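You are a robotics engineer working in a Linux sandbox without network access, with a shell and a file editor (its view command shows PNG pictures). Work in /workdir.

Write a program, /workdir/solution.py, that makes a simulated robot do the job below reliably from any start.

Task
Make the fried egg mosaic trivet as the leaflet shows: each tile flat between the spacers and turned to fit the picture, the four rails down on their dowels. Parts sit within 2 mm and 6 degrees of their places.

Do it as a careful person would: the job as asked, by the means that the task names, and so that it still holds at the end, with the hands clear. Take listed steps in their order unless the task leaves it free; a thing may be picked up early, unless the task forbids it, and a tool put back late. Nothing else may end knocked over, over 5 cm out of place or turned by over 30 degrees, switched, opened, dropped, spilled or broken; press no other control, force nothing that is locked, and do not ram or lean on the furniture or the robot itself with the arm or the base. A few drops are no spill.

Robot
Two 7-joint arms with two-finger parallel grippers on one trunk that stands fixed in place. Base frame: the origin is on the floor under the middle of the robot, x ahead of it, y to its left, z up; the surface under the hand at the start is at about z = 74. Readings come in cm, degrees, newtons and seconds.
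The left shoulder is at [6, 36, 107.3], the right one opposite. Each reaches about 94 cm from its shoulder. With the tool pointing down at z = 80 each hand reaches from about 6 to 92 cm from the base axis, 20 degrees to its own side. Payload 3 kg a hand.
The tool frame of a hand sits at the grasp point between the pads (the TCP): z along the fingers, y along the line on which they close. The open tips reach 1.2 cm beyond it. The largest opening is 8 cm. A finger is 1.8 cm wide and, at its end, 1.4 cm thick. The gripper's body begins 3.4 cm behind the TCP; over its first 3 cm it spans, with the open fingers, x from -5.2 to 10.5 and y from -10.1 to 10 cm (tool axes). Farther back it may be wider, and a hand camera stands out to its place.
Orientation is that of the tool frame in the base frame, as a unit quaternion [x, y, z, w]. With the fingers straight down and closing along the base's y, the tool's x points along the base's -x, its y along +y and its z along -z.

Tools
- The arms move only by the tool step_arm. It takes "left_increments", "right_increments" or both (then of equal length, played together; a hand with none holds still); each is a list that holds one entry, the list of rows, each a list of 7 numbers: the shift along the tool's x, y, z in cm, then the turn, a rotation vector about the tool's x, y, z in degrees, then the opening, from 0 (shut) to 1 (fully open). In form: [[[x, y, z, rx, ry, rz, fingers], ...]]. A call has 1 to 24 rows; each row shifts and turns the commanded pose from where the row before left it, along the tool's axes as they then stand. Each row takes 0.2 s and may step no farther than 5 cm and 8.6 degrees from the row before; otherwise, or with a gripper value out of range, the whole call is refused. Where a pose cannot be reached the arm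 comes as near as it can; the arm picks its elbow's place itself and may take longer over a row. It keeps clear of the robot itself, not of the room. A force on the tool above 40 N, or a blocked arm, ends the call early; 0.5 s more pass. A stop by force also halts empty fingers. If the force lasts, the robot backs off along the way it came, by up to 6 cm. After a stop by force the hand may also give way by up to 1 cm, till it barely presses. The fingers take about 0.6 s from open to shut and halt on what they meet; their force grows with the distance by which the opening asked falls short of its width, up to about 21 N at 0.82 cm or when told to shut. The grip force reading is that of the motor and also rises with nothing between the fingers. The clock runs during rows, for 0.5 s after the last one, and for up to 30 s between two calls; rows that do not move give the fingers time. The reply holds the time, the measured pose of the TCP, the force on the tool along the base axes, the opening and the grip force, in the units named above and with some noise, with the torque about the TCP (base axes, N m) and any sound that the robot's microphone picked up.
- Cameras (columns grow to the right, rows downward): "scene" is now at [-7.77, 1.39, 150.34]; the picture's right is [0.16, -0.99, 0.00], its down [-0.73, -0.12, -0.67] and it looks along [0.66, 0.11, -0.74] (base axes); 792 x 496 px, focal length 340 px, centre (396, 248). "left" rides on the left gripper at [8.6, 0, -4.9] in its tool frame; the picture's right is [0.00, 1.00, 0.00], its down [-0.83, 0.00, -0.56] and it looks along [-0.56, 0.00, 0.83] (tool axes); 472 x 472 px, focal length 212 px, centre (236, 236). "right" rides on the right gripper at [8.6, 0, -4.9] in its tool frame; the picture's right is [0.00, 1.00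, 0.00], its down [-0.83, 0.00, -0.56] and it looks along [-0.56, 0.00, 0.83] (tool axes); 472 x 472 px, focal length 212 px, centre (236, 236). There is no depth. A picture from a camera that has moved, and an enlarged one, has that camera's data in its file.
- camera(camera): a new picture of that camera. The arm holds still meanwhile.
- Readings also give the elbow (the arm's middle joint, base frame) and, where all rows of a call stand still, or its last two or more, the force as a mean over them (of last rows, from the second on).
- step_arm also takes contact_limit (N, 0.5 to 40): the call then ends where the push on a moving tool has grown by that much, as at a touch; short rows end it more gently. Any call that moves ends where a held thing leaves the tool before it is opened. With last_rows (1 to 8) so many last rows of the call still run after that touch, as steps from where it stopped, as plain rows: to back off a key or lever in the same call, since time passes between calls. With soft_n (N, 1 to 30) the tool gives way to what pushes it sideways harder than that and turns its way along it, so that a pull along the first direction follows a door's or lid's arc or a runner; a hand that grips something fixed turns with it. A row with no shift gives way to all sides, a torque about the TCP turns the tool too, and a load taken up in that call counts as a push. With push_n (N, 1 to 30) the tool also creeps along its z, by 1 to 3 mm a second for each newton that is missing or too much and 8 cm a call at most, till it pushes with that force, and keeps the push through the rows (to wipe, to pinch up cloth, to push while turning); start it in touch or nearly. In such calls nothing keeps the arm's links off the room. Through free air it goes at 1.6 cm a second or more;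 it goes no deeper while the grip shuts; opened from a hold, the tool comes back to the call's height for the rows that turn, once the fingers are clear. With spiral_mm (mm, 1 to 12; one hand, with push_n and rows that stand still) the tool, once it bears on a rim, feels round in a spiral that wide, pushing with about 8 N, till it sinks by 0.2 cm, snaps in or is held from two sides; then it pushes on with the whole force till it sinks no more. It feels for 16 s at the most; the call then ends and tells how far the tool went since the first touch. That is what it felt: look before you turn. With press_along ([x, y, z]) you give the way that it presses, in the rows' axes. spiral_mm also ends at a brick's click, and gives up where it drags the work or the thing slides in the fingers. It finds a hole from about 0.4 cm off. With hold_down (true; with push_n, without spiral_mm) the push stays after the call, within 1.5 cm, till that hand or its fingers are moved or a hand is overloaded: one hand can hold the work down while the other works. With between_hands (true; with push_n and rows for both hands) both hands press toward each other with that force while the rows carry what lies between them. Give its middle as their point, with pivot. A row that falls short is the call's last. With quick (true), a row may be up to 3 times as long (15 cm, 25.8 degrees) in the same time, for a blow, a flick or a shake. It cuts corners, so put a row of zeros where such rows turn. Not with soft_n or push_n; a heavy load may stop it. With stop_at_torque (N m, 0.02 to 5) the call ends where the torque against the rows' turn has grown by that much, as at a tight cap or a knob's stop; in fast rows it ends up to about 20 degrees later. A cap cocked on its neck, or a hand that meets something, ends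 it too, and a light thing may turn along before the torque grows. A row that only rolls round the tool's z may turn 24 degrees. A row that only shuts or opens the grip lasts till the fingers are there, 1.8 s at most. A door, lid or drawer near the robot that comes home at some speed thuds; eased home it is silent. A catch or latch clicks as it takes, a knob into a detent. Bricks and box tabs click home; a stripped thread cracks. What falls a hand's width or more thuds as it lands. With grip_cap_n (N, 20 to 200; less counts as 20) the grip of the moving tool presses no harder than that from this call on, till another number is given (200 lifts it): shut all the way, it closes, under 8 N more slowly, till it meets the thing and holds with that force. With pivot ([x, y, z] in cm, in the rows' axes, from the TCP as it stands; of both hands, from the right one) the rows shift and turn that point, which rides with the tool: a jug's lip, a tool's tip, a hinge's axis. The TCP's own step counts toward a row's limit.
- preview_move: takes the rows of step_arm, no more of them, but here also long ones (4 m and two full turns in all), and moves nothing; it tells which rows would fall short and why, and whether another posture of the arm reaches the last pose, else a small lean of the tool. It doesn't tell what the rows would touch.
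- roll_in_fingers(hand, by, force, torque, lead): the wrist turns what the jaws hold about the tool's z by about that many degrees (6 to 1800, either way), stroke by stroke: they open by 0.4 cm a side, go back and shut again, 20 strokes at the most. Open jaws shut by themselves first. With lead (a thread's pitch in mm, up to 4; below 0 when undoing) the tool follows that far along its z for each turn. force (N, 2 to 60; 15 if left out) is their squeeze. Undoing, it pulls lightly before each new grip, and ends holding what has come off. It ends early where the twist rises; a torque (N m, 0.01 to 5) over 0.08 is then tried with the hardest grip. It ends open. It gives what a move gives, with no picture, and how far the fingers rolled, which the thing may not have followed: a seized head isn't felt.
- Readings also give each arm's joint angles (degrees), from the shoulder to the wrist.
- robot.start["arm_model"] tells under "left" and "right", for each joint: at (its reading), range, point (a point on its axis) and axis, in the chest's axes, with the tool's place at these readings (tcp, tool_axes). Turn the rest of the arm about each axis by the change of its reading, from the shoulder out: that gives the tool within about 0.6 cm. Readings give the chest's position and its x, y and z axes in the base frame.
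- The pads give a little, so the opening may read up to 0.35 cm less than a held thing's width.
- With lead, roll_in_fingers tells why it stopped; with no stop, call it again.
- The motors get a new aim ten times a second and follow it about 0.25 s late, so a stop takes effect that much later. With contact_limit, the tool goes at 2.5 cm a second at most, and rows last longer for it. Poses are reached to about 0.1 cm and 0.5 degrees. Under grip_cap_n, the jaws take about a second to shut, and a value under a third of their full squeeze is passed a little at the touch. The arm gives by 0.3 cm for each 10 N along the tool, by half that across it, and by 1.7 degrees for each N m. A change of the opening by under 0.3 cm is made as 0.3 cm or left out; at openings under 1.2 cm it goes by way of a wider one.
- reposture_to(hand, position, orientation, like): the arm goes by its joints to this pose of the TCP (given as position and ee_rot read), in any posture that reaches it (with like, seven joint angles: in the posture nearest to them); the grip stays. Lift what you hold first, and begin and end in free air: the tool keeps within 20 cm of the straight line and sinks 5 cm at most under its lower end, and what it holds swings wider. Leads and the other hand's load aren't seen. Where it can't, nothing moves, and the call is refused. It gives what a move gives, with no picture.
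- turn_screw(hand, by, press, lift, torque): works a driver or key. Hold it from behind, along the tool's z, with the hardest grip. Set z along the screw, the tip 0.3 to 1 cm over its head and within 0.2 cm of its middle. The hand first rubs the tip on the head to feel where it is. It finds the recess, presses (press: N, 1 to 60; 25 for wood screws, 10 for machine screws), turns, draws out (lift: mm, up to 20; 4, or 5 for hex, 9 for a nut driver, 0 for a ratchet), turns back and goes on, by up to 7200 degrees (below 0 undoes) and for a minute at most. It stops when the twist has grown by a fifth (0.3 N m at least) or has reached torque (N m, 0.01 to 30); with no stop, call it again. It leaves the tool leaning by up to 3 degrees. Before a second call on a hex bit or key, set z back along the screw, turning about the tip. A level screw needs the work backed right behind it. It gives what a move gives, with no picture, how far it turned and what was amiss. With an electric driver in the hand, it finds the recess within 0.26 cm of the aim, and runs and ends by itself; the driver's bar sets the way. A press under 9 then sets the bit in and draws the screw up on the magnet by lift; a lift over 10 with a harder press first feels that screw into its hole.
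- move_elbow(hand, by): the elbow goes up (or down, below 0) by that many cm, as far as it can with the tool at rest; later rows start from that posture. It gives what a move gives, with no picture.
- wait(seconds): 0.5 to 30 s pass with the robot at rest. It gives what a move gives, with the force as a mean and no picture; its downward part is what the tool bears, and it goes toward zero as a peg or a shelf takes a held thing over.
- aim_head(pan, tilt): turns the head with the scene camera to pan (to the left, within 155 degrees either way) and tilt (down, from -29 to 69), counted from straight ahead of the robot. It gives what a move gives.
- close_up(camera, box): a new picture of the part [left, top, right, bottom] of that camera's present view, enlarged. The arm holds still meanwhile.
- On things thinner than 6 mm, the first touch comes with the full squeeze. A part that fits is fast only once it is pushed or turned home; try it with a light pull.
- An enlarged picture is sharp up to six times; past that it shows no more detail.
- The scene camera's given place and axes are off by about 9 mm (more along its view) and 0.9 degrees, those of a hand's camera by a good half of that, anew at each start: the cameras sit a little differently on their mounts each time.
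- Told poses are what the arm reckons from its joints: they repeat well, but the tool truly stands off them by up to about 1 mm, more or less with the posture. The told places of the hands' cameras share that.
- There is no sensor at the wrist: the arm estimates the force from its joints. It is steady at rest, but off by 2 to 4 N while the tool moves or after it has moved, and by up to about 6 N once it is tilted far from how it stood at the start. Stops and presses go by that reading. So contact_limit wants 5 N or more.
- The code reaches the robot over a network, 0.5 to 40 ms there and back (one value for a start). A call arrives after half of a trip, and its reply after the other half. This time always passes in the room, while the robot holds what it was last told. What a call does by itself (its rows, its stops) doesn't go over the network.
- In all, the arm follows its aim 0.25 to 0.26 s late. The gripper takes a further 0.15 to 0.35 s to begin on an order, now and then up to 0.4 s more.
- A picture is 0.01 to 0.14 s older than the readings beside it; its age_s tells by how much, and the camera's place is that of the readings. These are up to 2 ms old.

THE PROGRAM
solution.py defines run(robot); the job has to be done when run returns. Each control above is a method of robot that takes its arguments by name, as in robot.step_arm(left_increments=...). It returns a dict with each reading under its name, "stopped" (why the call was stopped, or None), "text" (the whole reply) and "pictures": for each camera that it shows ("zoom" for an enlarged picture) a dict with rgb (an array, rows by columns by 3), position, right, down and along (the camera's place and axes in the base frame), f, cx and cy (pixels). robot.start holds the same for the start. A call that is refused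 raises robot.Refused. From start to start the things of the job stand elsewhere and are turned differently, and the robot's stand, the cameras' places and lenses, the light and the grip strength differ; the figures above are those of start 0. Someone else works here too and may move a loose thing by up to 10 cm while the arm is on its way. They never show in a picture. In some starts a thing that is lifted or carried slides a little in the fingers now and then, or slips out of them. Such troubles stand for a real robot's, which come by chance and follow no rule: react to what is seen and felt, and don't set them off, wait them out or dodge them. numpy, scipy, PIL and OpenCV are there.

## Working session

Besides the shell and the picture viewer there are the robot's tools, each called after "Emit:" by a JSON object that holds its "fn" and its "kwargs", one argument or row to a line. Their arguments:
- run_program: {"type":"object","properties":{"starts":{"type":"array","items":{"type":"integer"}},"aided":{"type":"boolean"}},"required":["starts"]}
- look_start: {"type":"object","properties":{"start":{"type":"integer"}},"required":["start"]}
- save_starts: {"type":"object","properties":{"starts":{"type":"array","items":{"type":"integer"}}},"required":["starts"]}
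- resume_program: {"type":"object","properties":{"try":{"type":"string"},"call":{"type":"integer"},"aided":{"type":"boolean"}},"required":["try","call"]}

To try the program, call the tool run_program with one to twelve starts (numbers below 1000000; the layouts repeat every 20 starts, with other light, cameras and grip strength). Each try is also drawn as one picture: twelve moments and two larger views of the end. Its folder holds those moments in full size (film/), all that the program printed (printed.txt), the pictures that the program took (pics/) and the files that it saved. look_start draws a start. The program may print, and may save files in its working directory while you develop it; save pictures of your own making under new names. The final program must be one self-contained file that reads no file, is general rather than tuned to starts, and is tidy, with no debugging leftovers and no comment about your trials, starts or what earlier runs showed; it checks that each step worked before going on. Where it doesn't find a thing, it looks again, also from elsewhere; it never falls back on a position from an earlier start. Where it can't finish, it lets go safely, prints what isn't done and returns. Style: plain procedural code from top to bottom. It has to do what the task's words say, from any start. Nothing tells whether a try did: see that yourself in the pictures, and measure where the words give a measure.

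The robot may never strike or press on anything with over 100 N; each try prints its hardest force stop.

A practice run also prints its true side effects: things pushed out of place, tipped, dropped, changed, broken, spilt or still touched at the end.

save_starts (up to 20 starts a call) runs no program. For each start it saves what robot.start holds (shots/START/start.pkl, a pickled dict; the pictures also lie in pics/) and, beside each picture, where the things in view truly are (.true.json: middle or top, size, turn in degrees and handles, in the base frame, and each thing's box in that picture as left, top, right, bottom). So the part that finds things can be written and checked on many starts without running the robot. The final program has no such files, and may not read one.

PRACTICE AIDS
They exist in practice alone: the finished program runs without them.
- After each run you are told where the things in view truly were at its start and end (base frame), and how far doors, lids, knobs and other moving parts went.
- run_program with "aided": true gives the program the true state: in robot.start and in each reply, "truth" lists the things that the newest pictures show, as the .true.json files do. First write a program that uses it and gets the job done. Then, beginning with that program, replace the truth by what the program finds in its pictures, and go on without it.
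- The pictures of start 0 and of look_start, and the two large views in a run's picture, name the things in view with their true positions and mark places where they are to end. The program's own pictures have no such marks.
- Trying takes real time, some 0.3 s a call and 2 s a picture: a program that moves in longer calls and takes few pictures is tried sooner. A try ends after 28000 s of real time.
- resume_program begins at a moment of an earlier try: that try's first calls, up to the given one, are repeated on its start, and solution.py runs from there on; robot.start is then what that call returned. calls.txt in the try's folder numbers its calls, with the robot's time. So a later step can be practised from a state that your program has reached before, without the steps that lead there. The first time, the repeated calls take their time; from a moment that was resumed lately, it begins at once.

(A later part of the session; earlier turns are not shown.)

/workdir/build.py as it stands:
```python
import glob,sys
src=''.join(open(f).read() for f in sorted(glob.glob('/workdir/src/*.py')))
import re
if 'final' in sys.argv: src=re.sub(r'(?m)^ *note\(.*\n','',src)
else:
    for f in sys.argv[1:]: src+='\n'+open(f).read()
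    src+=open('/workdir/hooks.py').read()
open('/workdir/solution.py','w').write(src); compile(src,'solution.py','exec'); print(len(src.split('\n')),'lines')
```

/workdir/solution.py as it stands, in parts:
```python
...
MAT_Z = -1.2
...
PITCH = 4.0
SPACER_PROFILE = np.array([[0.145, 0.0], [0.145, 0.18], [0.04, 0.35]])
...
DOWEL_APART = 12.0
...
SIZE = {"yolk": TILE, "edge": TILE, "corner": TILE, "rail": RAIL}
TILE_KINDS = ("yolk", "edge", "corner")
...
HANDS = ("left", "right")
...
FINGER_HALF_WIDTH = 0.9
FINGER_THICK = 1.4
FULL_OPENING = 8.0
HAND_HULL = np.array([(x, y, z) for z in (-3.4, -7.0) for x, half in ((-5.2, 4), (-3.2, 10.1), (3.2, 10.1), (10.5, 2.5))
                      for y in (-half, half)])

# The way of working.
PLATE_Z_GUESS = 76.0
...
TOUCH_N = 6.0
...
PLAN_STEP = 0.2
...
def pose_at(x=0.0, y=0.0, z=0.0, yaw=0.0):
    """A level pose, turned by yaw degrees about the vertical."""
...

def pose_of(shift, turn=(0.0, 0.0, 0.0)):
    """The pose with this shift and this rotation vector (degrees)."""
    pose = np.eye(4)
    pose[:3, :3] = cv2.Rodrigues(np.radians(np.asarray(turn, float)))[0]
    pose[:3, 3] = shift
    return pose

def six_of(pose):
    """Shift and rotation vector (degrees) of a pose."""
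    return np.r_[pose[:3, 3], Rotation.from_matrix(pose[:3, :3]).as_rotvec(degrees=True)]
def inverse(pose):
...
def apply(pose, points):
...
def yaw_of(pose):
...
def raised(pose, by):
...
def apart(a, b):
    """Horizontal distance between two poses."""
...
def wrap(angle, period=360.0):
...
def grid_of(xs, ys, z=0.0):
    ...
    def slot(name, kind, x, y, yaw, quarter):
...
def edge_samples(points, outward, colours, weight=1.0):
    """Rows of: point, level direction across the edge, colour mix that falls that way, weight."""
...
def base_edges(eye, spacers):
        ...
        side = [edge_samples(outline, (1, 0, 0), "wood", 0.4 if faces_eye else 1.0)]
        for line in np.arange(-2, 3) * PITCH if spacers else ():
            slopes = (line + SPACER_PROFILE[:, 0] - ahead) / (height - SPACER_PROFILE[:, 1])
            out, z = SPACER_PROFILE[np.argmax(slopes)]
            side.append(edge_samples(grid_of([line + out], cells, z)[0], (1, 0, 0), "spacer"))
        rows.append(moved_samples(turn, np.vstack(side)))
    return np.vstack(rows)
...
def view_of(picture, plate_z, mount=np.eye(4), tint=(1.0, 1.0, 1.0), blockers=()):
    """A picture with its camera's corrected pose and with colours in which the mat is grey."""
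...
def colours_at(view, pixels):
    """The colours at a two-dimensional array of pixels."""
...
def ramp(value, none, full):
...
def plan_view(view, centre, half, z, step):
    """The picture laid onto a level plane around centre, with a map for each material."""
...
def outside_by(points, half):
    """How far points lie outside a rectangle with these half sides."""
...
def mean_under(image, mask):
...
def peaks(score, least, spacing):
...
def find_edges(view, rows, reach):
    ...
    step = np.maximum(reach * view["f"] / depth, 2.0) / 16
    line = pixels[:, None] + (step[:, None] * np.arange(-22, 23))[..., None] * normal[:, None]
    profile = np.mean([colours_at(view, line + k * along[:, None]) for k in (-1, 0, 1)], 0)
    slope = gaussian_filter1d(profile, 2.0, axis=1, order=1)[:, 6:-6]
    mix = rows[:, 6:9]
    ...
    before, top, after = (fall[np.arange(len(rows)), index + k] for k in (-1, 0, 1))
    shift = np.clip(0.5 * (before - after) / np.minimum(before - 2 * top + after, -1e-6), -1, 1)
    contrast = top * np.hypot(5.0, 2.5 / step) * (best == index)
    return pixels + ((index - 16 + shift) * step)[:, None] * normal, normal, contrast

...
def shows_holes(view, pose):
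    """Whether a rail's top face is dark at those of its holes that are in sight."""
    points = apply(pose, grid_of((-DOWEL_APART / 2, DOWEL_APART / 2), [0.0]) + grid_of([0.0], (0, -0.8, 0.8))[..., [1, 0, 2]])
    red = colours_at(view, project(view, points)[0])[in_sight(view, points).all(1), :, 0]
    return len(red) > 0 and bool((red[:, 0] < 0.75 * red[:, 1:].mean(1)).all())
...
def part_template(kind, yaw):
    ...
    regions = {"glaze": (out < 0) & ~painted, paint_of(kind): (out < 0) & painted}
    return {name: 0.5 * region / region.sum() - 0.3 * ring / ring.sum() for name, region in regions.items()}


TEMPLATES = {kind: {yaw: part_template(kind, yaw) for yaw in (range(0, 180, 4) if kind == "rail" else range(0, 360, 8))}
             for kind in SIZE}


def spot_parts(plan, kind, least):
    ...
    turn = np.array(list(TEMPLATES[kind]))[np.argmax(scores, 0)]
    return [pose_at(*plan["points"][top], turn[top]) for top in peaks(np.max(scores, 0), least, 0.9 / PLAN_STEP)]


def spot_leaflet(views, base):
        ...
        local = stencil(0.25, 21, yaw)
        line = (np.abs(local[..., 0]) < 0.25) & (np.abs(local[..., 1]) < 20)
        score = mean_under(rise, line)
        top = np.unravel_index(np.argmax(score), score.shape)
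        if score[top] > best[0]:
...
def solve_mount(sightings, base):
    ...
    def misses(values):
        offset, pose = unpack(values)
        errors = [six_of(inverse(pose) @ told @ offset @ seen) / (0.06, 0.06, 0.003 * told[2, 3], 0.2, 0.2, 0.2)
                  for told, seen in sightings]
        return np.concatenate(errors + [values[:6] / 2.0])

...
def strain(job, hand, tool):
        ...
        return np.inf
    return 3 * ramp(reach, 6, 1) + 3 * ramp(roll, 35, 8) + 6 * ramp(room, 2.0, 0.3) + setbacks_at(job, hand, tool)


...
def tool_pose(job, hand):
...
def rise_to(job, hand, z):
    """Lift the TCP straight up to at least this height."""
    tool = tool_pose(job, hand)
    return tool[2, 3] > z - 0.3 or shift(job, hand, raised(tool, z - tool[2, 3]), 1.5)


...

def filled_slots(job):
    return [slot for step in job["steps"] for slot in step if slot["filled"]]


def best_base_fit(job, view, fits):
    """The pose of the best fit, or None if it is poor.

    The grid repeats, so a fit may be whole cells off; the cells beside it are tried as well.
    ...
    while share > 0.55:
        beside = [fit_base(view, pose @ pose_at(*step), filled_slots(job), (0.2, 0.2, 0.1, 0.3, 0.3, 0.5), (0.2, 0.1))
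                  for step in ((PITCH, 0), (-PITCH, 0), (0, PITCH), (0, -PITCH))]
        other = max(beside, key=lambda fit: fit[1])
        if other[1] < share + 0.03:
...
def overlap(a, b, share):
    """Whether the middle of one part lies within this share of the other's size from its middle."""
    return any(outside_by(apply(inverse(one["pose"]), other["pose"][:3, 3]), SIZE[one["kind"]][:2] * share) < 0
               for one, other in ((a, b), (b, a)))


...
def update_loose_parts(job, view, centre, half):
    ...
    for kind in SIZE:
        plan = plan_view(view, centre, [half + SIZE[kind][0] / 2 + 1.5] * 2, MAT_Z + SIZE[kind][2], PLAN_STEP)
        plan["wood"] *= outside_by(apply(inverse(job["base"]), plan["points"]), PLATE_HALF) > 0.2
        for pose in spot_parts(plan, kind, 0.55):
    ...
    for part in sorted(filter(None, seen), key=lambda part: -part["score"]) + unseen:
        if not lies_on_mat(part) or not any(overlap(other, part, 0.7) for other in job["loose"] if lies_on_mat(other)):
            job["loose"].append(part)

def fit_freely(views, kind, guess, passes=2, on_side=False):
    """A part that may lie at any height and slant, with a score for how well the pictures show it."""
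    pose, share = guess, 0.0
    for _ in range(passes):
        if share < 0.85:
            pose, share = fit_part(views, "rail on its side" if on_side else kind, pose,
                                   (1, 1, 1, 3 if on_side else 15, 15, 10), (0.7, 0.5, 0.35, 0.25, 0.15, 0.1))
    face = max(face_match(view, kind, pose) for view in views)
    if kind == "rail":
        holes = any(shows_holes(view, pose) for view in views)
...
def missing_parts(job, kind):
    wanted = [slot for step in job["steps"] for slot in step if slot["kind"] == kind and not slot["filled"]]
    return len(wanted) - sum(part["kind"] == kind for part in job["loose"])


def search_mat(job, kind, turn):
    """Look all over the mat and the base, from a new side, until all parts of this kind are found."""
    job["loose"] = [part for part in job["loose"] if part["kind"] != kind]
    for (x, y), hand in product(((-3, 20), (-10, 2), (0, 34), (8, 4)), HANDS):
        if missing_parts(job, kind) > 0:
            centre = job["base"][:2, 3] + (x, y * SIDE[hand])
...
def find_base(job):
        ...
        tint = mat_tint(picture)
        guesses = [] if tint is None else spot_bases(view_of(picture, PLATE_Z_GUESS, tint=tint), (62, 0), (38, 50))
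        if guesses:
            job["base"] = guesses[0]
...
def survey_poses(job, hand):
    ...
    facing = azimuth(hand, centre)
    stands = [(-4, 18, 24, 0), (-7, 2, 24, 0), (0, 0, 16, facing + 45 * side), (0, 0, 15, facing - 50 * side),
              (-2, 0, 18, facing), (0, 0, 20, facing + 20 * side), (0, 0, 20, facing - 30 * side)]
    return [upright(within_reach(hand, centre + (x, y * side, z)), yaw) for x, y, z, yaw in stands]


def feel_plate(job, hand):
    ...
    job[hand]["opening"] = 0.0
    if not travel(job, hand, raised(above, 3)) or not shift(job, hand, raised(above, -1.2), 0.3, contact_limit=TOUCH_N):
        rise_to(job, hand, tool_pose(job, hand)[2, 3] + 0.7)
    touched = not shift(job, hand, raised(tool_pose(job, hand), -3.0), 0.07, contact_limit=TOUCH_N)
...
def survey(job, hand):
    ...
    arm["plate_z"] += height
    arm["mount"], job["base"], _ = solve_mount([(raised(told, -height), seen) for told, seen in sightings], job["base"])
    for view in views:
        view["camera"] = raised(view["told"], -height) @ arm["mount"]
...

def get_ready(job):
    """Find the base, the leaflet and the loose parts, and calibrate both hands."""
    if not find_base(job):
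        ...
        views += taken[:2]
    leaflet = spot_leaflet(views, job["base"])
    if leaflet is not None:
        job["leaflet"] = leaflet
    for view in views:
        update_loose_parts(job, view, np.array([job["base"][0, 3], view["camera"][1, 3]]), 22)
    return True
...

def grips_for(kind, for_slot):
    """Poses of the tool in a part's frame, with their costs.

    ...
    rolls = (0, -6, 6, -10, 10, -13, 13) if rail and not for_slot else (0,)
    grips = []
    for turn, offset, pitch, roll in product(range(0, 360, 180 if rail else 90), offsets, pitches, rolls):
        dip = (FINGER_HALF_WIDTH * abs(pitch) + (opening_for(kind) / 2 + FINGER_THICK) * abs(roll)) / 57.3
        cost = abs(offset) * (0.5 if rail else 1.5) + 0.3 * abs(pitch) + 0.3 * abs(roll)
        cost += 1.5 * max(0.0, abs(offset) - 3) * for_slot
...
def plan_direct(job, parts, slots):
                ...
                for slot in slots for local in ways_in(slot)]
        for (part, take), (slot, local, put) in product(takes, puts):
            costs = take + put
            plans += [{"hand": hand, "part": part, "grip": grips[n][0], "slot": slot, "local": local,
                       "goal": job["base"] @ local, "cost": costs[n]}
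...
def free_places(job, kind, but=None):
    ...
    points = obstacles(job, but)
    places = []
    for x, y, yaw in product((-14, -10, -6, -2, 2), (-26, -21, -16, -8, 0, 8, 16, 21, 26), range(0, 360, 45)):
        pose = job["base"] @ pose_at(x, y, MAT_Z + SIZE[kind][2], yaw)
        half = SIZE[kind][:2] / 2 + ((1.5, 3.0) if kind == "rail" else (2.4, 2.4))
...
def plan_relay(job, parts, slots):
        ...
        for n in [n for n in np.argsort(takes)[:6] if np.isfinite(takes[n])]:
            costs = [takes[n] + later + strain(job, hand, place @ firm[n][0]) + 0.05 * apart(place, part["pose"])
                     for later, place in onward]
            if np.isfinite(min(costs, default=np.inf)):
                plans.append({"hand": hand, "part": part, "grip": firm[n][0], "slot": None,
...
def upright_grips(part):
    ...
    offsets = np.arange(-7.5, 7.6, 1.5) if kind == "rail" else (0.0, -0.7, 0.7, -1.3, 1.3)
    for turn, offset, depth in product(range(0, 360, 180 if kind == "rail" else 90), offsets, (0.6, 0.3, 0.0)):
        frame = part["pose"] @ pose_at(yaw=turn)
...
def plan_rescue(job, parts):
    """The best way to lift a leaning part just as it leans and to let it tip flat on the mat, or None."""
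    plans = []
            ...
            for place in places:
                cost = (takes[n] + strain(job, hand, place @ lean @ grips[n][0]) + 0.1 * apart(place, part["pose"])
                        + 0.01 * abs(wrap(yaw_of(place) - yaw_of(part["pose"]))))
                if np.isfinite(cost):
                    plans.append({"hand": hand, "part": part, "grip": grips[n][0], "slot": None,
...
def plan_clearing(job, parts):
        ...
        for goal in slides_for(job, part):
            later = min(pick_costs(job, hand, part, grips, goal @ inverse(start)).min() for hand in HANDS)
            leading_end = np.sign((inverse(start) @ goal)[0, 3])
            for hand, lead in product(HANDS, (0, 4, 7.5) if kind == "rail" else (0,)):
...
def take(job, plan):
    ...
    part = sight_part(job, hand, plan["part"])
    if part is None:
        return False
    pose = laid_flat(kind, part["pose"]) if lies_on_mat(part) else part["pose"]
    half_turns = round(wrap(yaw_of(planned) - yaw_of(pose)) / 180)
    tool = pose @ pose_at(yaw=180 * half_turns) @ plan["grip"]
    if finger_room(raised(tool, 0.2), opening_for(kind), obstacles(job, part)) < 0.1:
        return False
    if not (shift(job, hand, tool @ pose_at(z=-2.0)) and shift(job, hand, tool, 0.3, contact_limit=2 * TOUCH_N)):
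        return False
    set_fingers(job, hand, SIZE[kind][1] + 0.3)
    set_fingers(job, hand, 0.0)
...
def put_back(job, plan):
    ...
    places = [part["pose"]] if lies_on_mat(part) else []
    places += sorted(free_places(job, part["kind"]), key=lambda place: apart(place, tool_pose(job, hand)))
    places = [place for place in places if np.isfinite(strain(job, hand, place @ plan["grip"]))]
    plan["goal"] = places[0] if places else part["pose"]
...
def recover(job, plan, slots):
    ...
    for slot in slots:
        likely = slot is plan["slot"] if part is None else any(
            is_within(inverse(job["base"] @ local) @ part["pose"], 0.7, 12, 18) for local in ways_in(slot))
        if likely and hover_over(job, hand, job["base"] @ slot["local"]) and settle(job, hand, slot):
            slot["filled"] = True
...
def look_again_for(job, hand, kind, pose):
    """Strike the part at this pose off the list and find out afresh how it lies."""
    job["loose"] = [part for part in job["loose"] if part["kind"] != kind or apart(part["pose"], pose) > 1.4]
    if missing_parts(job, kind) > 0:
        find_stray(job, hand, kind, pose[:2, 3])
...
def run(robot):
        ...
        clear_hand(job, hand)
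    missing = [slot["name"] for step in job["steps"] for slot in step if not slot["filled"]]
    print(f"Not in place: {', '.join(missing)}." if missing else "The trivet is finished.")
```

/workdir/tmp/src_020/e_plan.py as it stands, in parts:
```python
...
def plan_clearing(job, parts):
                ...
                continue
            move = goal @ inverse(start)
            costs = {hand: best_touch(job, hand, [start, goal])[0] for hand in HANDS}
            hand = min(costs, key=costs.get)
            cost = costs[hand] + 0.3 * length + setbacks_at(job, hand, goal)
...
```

```bash
cd /workdir && cp -r src tmp/src_021 && cat > tidy1.py <<'E'
def sub(f,a,b):
    f='src/'+f+'.py'; s=open(f).read(); assert s.count(a)==1,(f,a,s.count(a)); open(f,'w').write(s.replace(a,b))
A,B,C,D,E_,F='a_head','b_vision','c_arms','d_look','e_plan','f_work'
sub(A,'''HAND_HULL = np.array([(x, y, z) for z in (-3.4, -7.0) for x, half in ((-5.2, 4), (-3.2, 10.1), (3.2, 10.1), (10.5, 2.5))
                      for y in (-half, half)])
''','''HAND_OUTLINE = ((-5.2, 4.0), (-3.2, 10.1), (3.2, 10.1), (10.5, 2.5))
HAND_HULL = np.array([(x, y, z) for z in (-3.4, -7.0) for x, half in HAND_OUTLINE for y in (-half, half)])
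''')
sub(A,'''def pose_of(shift, turn=(0.0, 0.0, 0.0)):
    """The pose with this shift and this rotation vector (degrees)."""''','''def pose_of(position, turn=(0.0, 0.0, 0.0)):
    """The pose with this position and this rotation vector (degrees)."""''')
sub(A,'''    pose[:3, 3] = shift
''','''    pose[:3, 3] = position
''')
sub(A,'"""Shift and rotation vector (degrees) of a pose."""','"""Position and rotation vector (degrees) of a pose."""')
sub(A,'''        for line in np.arange(-2, 3) * PITCH if spacers else ():
            slopes = (line + SPACER_PROFILE[:, 0] - ahead) / (height - SPACER_PROFILE[:, 1])
            out, z = SPACER_PROFILE[np.argmax(slopes)]
            side.append(edge_samples(grid_of([line + out], cells, z)[0], (1, 0, 0), "spacer"))
''','''        for spacer in np.arange(-2, 3) * PITCH if spacers else ():
            slopes = (spacer + SPACER_PROFILE[:, 0] - ahead) / (height - SPACER_PROFILE[:, 1])
            out, z = SPACER_PROFILE[np.argmax(slopes)]
            side.append(edge_samples(grid_of([spacer + out], cells, z)[0], (1, 0, 0), "spacer"))
''')
sub(B,'''    line = pixels[:, None] + (step[:, None] * np.arange(-22, 23))[..., None] * normal[:, None]
    profile = np.mean([colours_at(view, line + k * along[:, None]) for k in (-1, 0, 1)], 0)
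''','''    scan = pixels[:, None] + (step[:, None] * np.arange(-22, 23))[..., None] * normal[:, None]
    profile = np.mean([colours_at(view, scan + k * along[:, None]) for k in (-1, 0, 1)], 0)
''')
sub(B,'''    shift = np.clip(0.5 * (before''','''    fraction = np.clip(0.5 * (before''')
sub(B,'((index - 16 + shift) * step)','((index - 16 + fraction) * step)')
sub(B,'''    """Whether a rail's top face is dark at those of its holes that are in sight."""
    points = apply(pose, grid_of((-DOWEL_APART / 2, DOWEL_APART / 2), [0.0]) + grid_of([0.0], (0, -0.8, 0.8))[..., [1, 0, 2]])
''','''    """Whether a rail's top face is darker at the holes that are in sight than beside them."""
    points = apply(pose, [[(end * DOWEL_APART / 2 + beside, 0, 0) for beside in (0, -0.8, 0.8)]
                          for end in (-1, 1)])
''')
sub(B,'''    return {name: 0.5 * region / region.sum() - 0.3 * ring / ring.sum() for name, region in regions.items()}


TEMPLATES = {kind: {yaw: part_template(kind, yaw) for yaw in (range(0, 180, 4) if kind == "rail" else range(0, 360, 8))}
             for kind in SIZE}
''','''    return {name: 0.5 * area / area.sum() - 0.3 * ring / ring.sum() for name, area in regions.items()}


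TEMPLATES = {"rail": {yaw: part_template("rail", yaw) for yaw in range(0, 180, 4)},
             **{kind: {yaw: part_template(kind, yaw) for yaw in range(0, 360, 8)} for kind in TILE_KINDS}}
''')
sub(B,'''    return [pose_at(*plan["points"][top], turn[top]) for top in peaks(np.max(scores, 0), least, 0.9 / PLAN_STEP)]
''','''    tops = peaks(np.max(scores, 0), least, 0.9 / PLAN_STEP)
    return [pose_at(*plan["points"][top], turn[top]) for top in tops]
''')
sub(B,'''        line = (np.abs(local[..., 0]) < 0.25) & (np.abs(local[..., 1]) < 20)
        score = mean_under(rise, line)
''','''        score = mean_under(rise, outside_by(local, (0.25, 20)) < 0)
''')
sub(B,'''        errors = [six_of(inverse(pose) @ told @ offset @ seen) / (0.06, 0.06, 0.003 * told[2, 3], 0.2, 0.2, 0.2)
                  for told, seen in sightings]
''','''        errors = [six_of(inverse(pose) @ told @ offset @ seen)
                  / (0.06, 0.06, 0.003 * told[2, 3], 0.2, 0.2, 0.2) for told, seen in sightings]
''')
sub(C,'''    return 3 * ramp(reach, 6, 1) + 3 * ramp(roll, 35, 8) + 6 * ramp(room, 2.0, 0.3) + setbacks_at(job, hand, tool)
''','''    nearness = 3 * ramp(reach, 6, 1) + 3 * ramp(roll, 35, 8) + 6 * ramp(room, 2.0, 0.3)
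    return nearness + setbacks_at(job, hand, tool)
''')
sub(D,'''        beside = [fit_base(view, pose @ pose_at(*step), filled_slots(job), (0.2, 0.2, 0.1, 0.3, 0.3, 0.5), (0.2, 0.1))
                  for step in ((PITCH, 0), (-PITCH, 0), (0, PITCH), (0, -PITCH))]
''','''        guesses = [pose @ pose_at(*step) for step in ((PITCH, 0), (-PITCH, 0), (0, PITCH), (0, -PITCH))]
        beside = [fit_base(view, guess, filled_slots(job), (0.2, 0.2, 0.1, 0.3, 0.3, 0.5), (0.2, 0.1))
                  for guess in guesses]
''')
sub(D,'''    return any(outside_by(apply(inverse(one["pose"]), other["pose"][:3, 3]), SIZE[one["kind"]][:2] * share) < 0
               for one, other in ((a, b), (b, a)))
''','''    def covers(one, other):
        middle = apply(inverse(one["pose"]), other["pose"][:3, 3])
        return outside_by(middle, SIZE[one["kind"]][:2] * share) < 0

    return covers(a, b) or covers(b, a)
''')
sub(D,'''        plan = plan_view(view, centre, [half + SIZE[kind][0] / 2 + 1.5] * 2, MAT_Z + SIZE[kind][2], PLAN_STEP)
''','''        length, _, height = SIZE[kind]
        plan = plan_view(view, centre, [half + length / 2 + 1.5] * 2, MAT_Z + height, PLAN_STEP)
''')
sub(D,'''        if not lies_on_mat(part) or not any(overlap(other, part, 0.7) for other in job["loose"] if lies_on_mat(other)):
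''','''        listed = any(lies_on_mat(other) and overlap(other, part, 0.7) for other in job["loose"])
        if not (listed and lies_on_mat(part)):
''')
sub(D,'''    pose, share = guess, 0.0
    for _ in range(passes):
        if share < 0.85:
            pose, share = fit_part(views, "rail on its side" if on_side else kind, pose,
                                   (1, 1, 1, 3 if on_side else 15, 15, 10), (0.7, 0.5, 0.35, 0.25, 0.15, 0.1))
''','''    pose, share = guess, 0.0
    model, roll = ("rail on its side", 3) if on_side else (kind, 15)
    for _ in range(passes):
        if share < 0.85:
            pose, share = fit_part(views, model, pose, (1, 1, 1, roll, 15, 10),
                                   (0.7, 0.5, 0.35, 0.25, 0.15, 0.1))
''')
sub(D,'''def filled_slots(job):
    return [slot for step in job["steps"] for slot in step if slot["filled"]]
''','''def filled_slots(job):
    return [slot for step in job["steps"] for slot in step if slot["filled"]]


def empty_slots(job):
    return [slot for step in job["steps"] for slot in step if not slot["filled"]]
''')
sub(D,'''    wanted = [slot for step in job["steps"] for slot in step if slot["kind"] == kind and not slot["filled"]]
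    return len(wanted) - sum(part["kind"] == kind for part in job["loose"])
''','''    wanted = sum(slot["kind"] == kind for slot in empty_slots(job))
    return wanted - sum(part["kind"] == kind for part in job["loose"])
''')
sub(F,'''    missing = [slot["name"] for step in job["steps"] for slot in step if not slot["filled"]]
''','''    missing = [slot["name"] for slot in empty_slots(job)]
''')
sub(D,'''        guesses = [] if tint is None else spot_bases(view_of(picture, PLATE_Z_GUESS, tint=tint), (62, 0), (38, 50))
''','''        if tint is None:
            continue
        guesses = spot_bases(view_of(picture, PLATE_Z_GUESS, tint=tint), (62, 0), (38, 50))
''')
sub(D,'''    stands = [(-4, 18, 24, 0), (-7, 2, 24, 0), (0, 0, 16, facing + 45 * side), (0, 0, 15, facing - 50 * side),
              (-2, 0, 18, facing), (0, 0, 20, facing + 20 * side), (0, 0, 20, facing - 30 * side)]
''','''    stands = [(-4, 18, 24, 0), (-7, 2, 24, 0), (0, 0, 16, facing + 45 * side),
              (0, 0, 15, facing - 50 * side), (-2, 0, 18, facing), (0, 0, 20, facing + 20 * side),
              (0, 0, 20, facing - 30 * side)]
''')
sub(D,'''    if not travel(job, hand, raised(above, 3)) or not shift(job, hand, raised(above, -1.2), 0.3, contact_limit=TOUCH_N):
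''','''    if not (travel(job, hand, raised(above, 3))
            and shift(job, hand, raised(above, -1.2), 0.3, contact_limit=TOUCH_N)):
''')
sub(D,'''    arm["mount"], job["base"], _ = solve_mount([(raised(told, -height), seen) for told, seen in sightings], job["base"])
''','''    sightings = [(raised(told, -height), seen) for told, seen in sightings]
    arm["mount"], job["base"], _ = solve_mount(sightings, job["base"])
''')
sub(D,'''def get_ready(job):
''','''def find_leaflet(job, views):
    """Find the leaflet, which the hands must keep clear of, looking again from above if need be."""
    leaflet = spot_leaflet(views, job["base"])
    for turn, hand in product((0, 30), HANDS):
        if leaflet is None:
            view, _ = look_down_on(job, hand, job["base"][:2, 3], 24.0, turn)
            leaflet = spot_leaflet([view], job["base"])
    if leaflet is not None:
        job["leaflet"] = leaflet


def get_ready(job):
''')
sub(D,'''    leaflet = spot_leaflet(views, job["base"])
    if leaflet is not None:
        job["leaflet"] = leaflet
    for view in views:
''','''    find_leaflet(job, views)
    for view in views:
''')
sub(E_,'''    grips = []
    for turn, offset, pitch, roll in product(range(0, 360, 180 if rail else 90), offsets, pitches, rolls):
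        dip = (FINGER_HALF_WIDTH * abs(pitch) + (opening_for(kind) / 2 + FINGER_THICK) * abs(roll)) / 57.3
''','''    grips, half_span = [], opening_for(kind) / 2 + FINGER_THICK
    for turn, offset, pitch, roll in product(grip_turns(kind), offsets, pitches, rolls):
        dip = np.radians(FINGER_HALF_WIDTH * abs(pitch) + half_span * abs(roll))
''')
sub(E_,'''def grips_for(kind, for_slot):
''','''def grip_turns(kind):
    return (0, 180) if kind == "rail" else (0, 90, 180, 270)


def grips_for(kind, for_slot):
''')
sub(E_,'''product(range(0, 360, 180 if kind == "rail" else 90), offsets, (0.6, 0.3, 0.0))''','''product(grip_turns(kind), offsets, (0.6, 0.3, 0.0))''')
sub(E_,'''    places = []
    for x, y, yaw in product((-14, -10, -6, -2, 2), (-26, -21, -16, -8, 0, 8, 16, 21, 26), range(0, 360, 45)):
''','''    places, asides = [], (-26, -21, -16, -8, 0, 8, 16, 21, 26)
    for x, y, yaw in product(range(-14, 3, 4), asides, range(0, 360, 45)):
''')
sub(E_,'''            costs = [takes[n] + later + strain(job, hand, place @ firm[n][0]) + 0.05 * apart(place, part["pose"])
                     for later, place in onward]
''','''            costs = [takes[n] + later + strain(job, hand, place @ firm[n][0])
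                     + 0.05 * apart(place, part["pose"]) for later, place in onward]
''')
sub(E_,'"""The best way to lift a leaning part just as it leans and to let it tip flat on the mat, or None."""','"""The best way to lift a leaning part as it leans and let it tip flat on the mat, or None."""')
sub(E_,'''                cost = (takes[n] + strain(job, hand, place @ lean @ grips[n][0]) + 0.1 * apart(place, part["pose"])
                        + 0.01 * abs(wrap(yaw_of(place) - yaw_of(part["pose"]))))
''','''                turn = abs(wrap(yaw_of(place) - yaw_of(part["pose"])))
                cost = (takes[n] + strain(job, hand, place @ lean @ grips[n][0])
                        + 0.1 * apart(place, part["pose"]) + 0.01 * turn)
''')
sub(E_,'''            later = min(pick_costs(job, hand, part, grips, goal @ inverse(start)).min() for hand in HANDS)
''','''            move = goal @ inverse(start)
            later = min(pick_costs(job, hand, part, grips, move).min() for hand in HANDS)
''')
sub(E_,'''        for (part, take), (slot, local, put) in product(takes, puts):
            costs = take + put
''','''        for (part, taking), (slot, local, putting) in product(takes, puts):
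            costs = taking + putting
''')
sub(F,'''    if not (shift(job, hand, tool @ pose_at(z=-2.0)) and shift(job, hand, tool, 0.3, contact_limit=2 * TOUCH_N)):
''','''    if not (shift(job, hand, tool @ pose_at(z=-2.0))
            and shift(job, hand, tool, 0.3, contact_limit=2 * TOUCH_N)):
''')
sub(F,'''    places += sorted(free_places(job, part["kind"]), key=lambda place: apart(place, tool_pose(job, hand)))
''','''    tool = tool_pose(job, hand)
    places += sorted(free_places(job, part["kind"]), key=lambda place: apart(place, tool))
''')
sub(F,'''        likely = slot is plan["slot"] if part is None else any(
            is_within(inverse(job["base"] @ local) @ part["pose"], 0.7, 12, 18) for local in ways_in(slot))
''','''        if part is None:
            likely = slot is plan["slot"]
        else:
            on_base = inverse(job["base"]) @ part["pose"]
            likely = any(is_within(inverse(local) @ on_base, 0.7, 12, 18) for local in ways_in(slot))
''')
sub(F,'''    job["loose"] = [part for part in job["loose"] if part["kind"] != kind or apart(part["pose"], pose) > 1.4]
''','''    job["loose"] = [part for part in job["loose"]
                    if part["kind"] != kind or apart(part["pose"], pose) > 1.4]
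''')
E
python tidy1.py && python build.py final && awk 'length>106 {print FILENAME":"FNR": "length": "$0}' solution.py; timeout 200 python t_plan.py none 1 | tr '\n' ';'
```

```text
1817 lines
0 0  ...............R(7)....R(21). 2s;2 0  ...................d(8) 3s;3 0  ...................d(9) 3s;4 0  ...........R(7)...R(6).R(17)...R(4).R(18). 5s;5 0  .................... 1s;6 0  ...................R(12). 3s;7 0  ...................d(8) 3s;8 0  .................... 1s;9 0  ...............R(6)....R(15). 3s;11 0  .................... 1s;12 0  .................... 1s;13 0  ...............R(8)....R(20). 2s;14 0  ...............R(6)....C(11). 4s;15 0  ...................R(14). 3s;16 0  ...................d(10) 3s;17 0  .................... 1s;18 0  ...................d(10) 3s;19 0  .................... 1s;0 of 18;
```

```bash
cd /workdir && cat inject.txt && python build.py
```

```text
0
1927 lines
```

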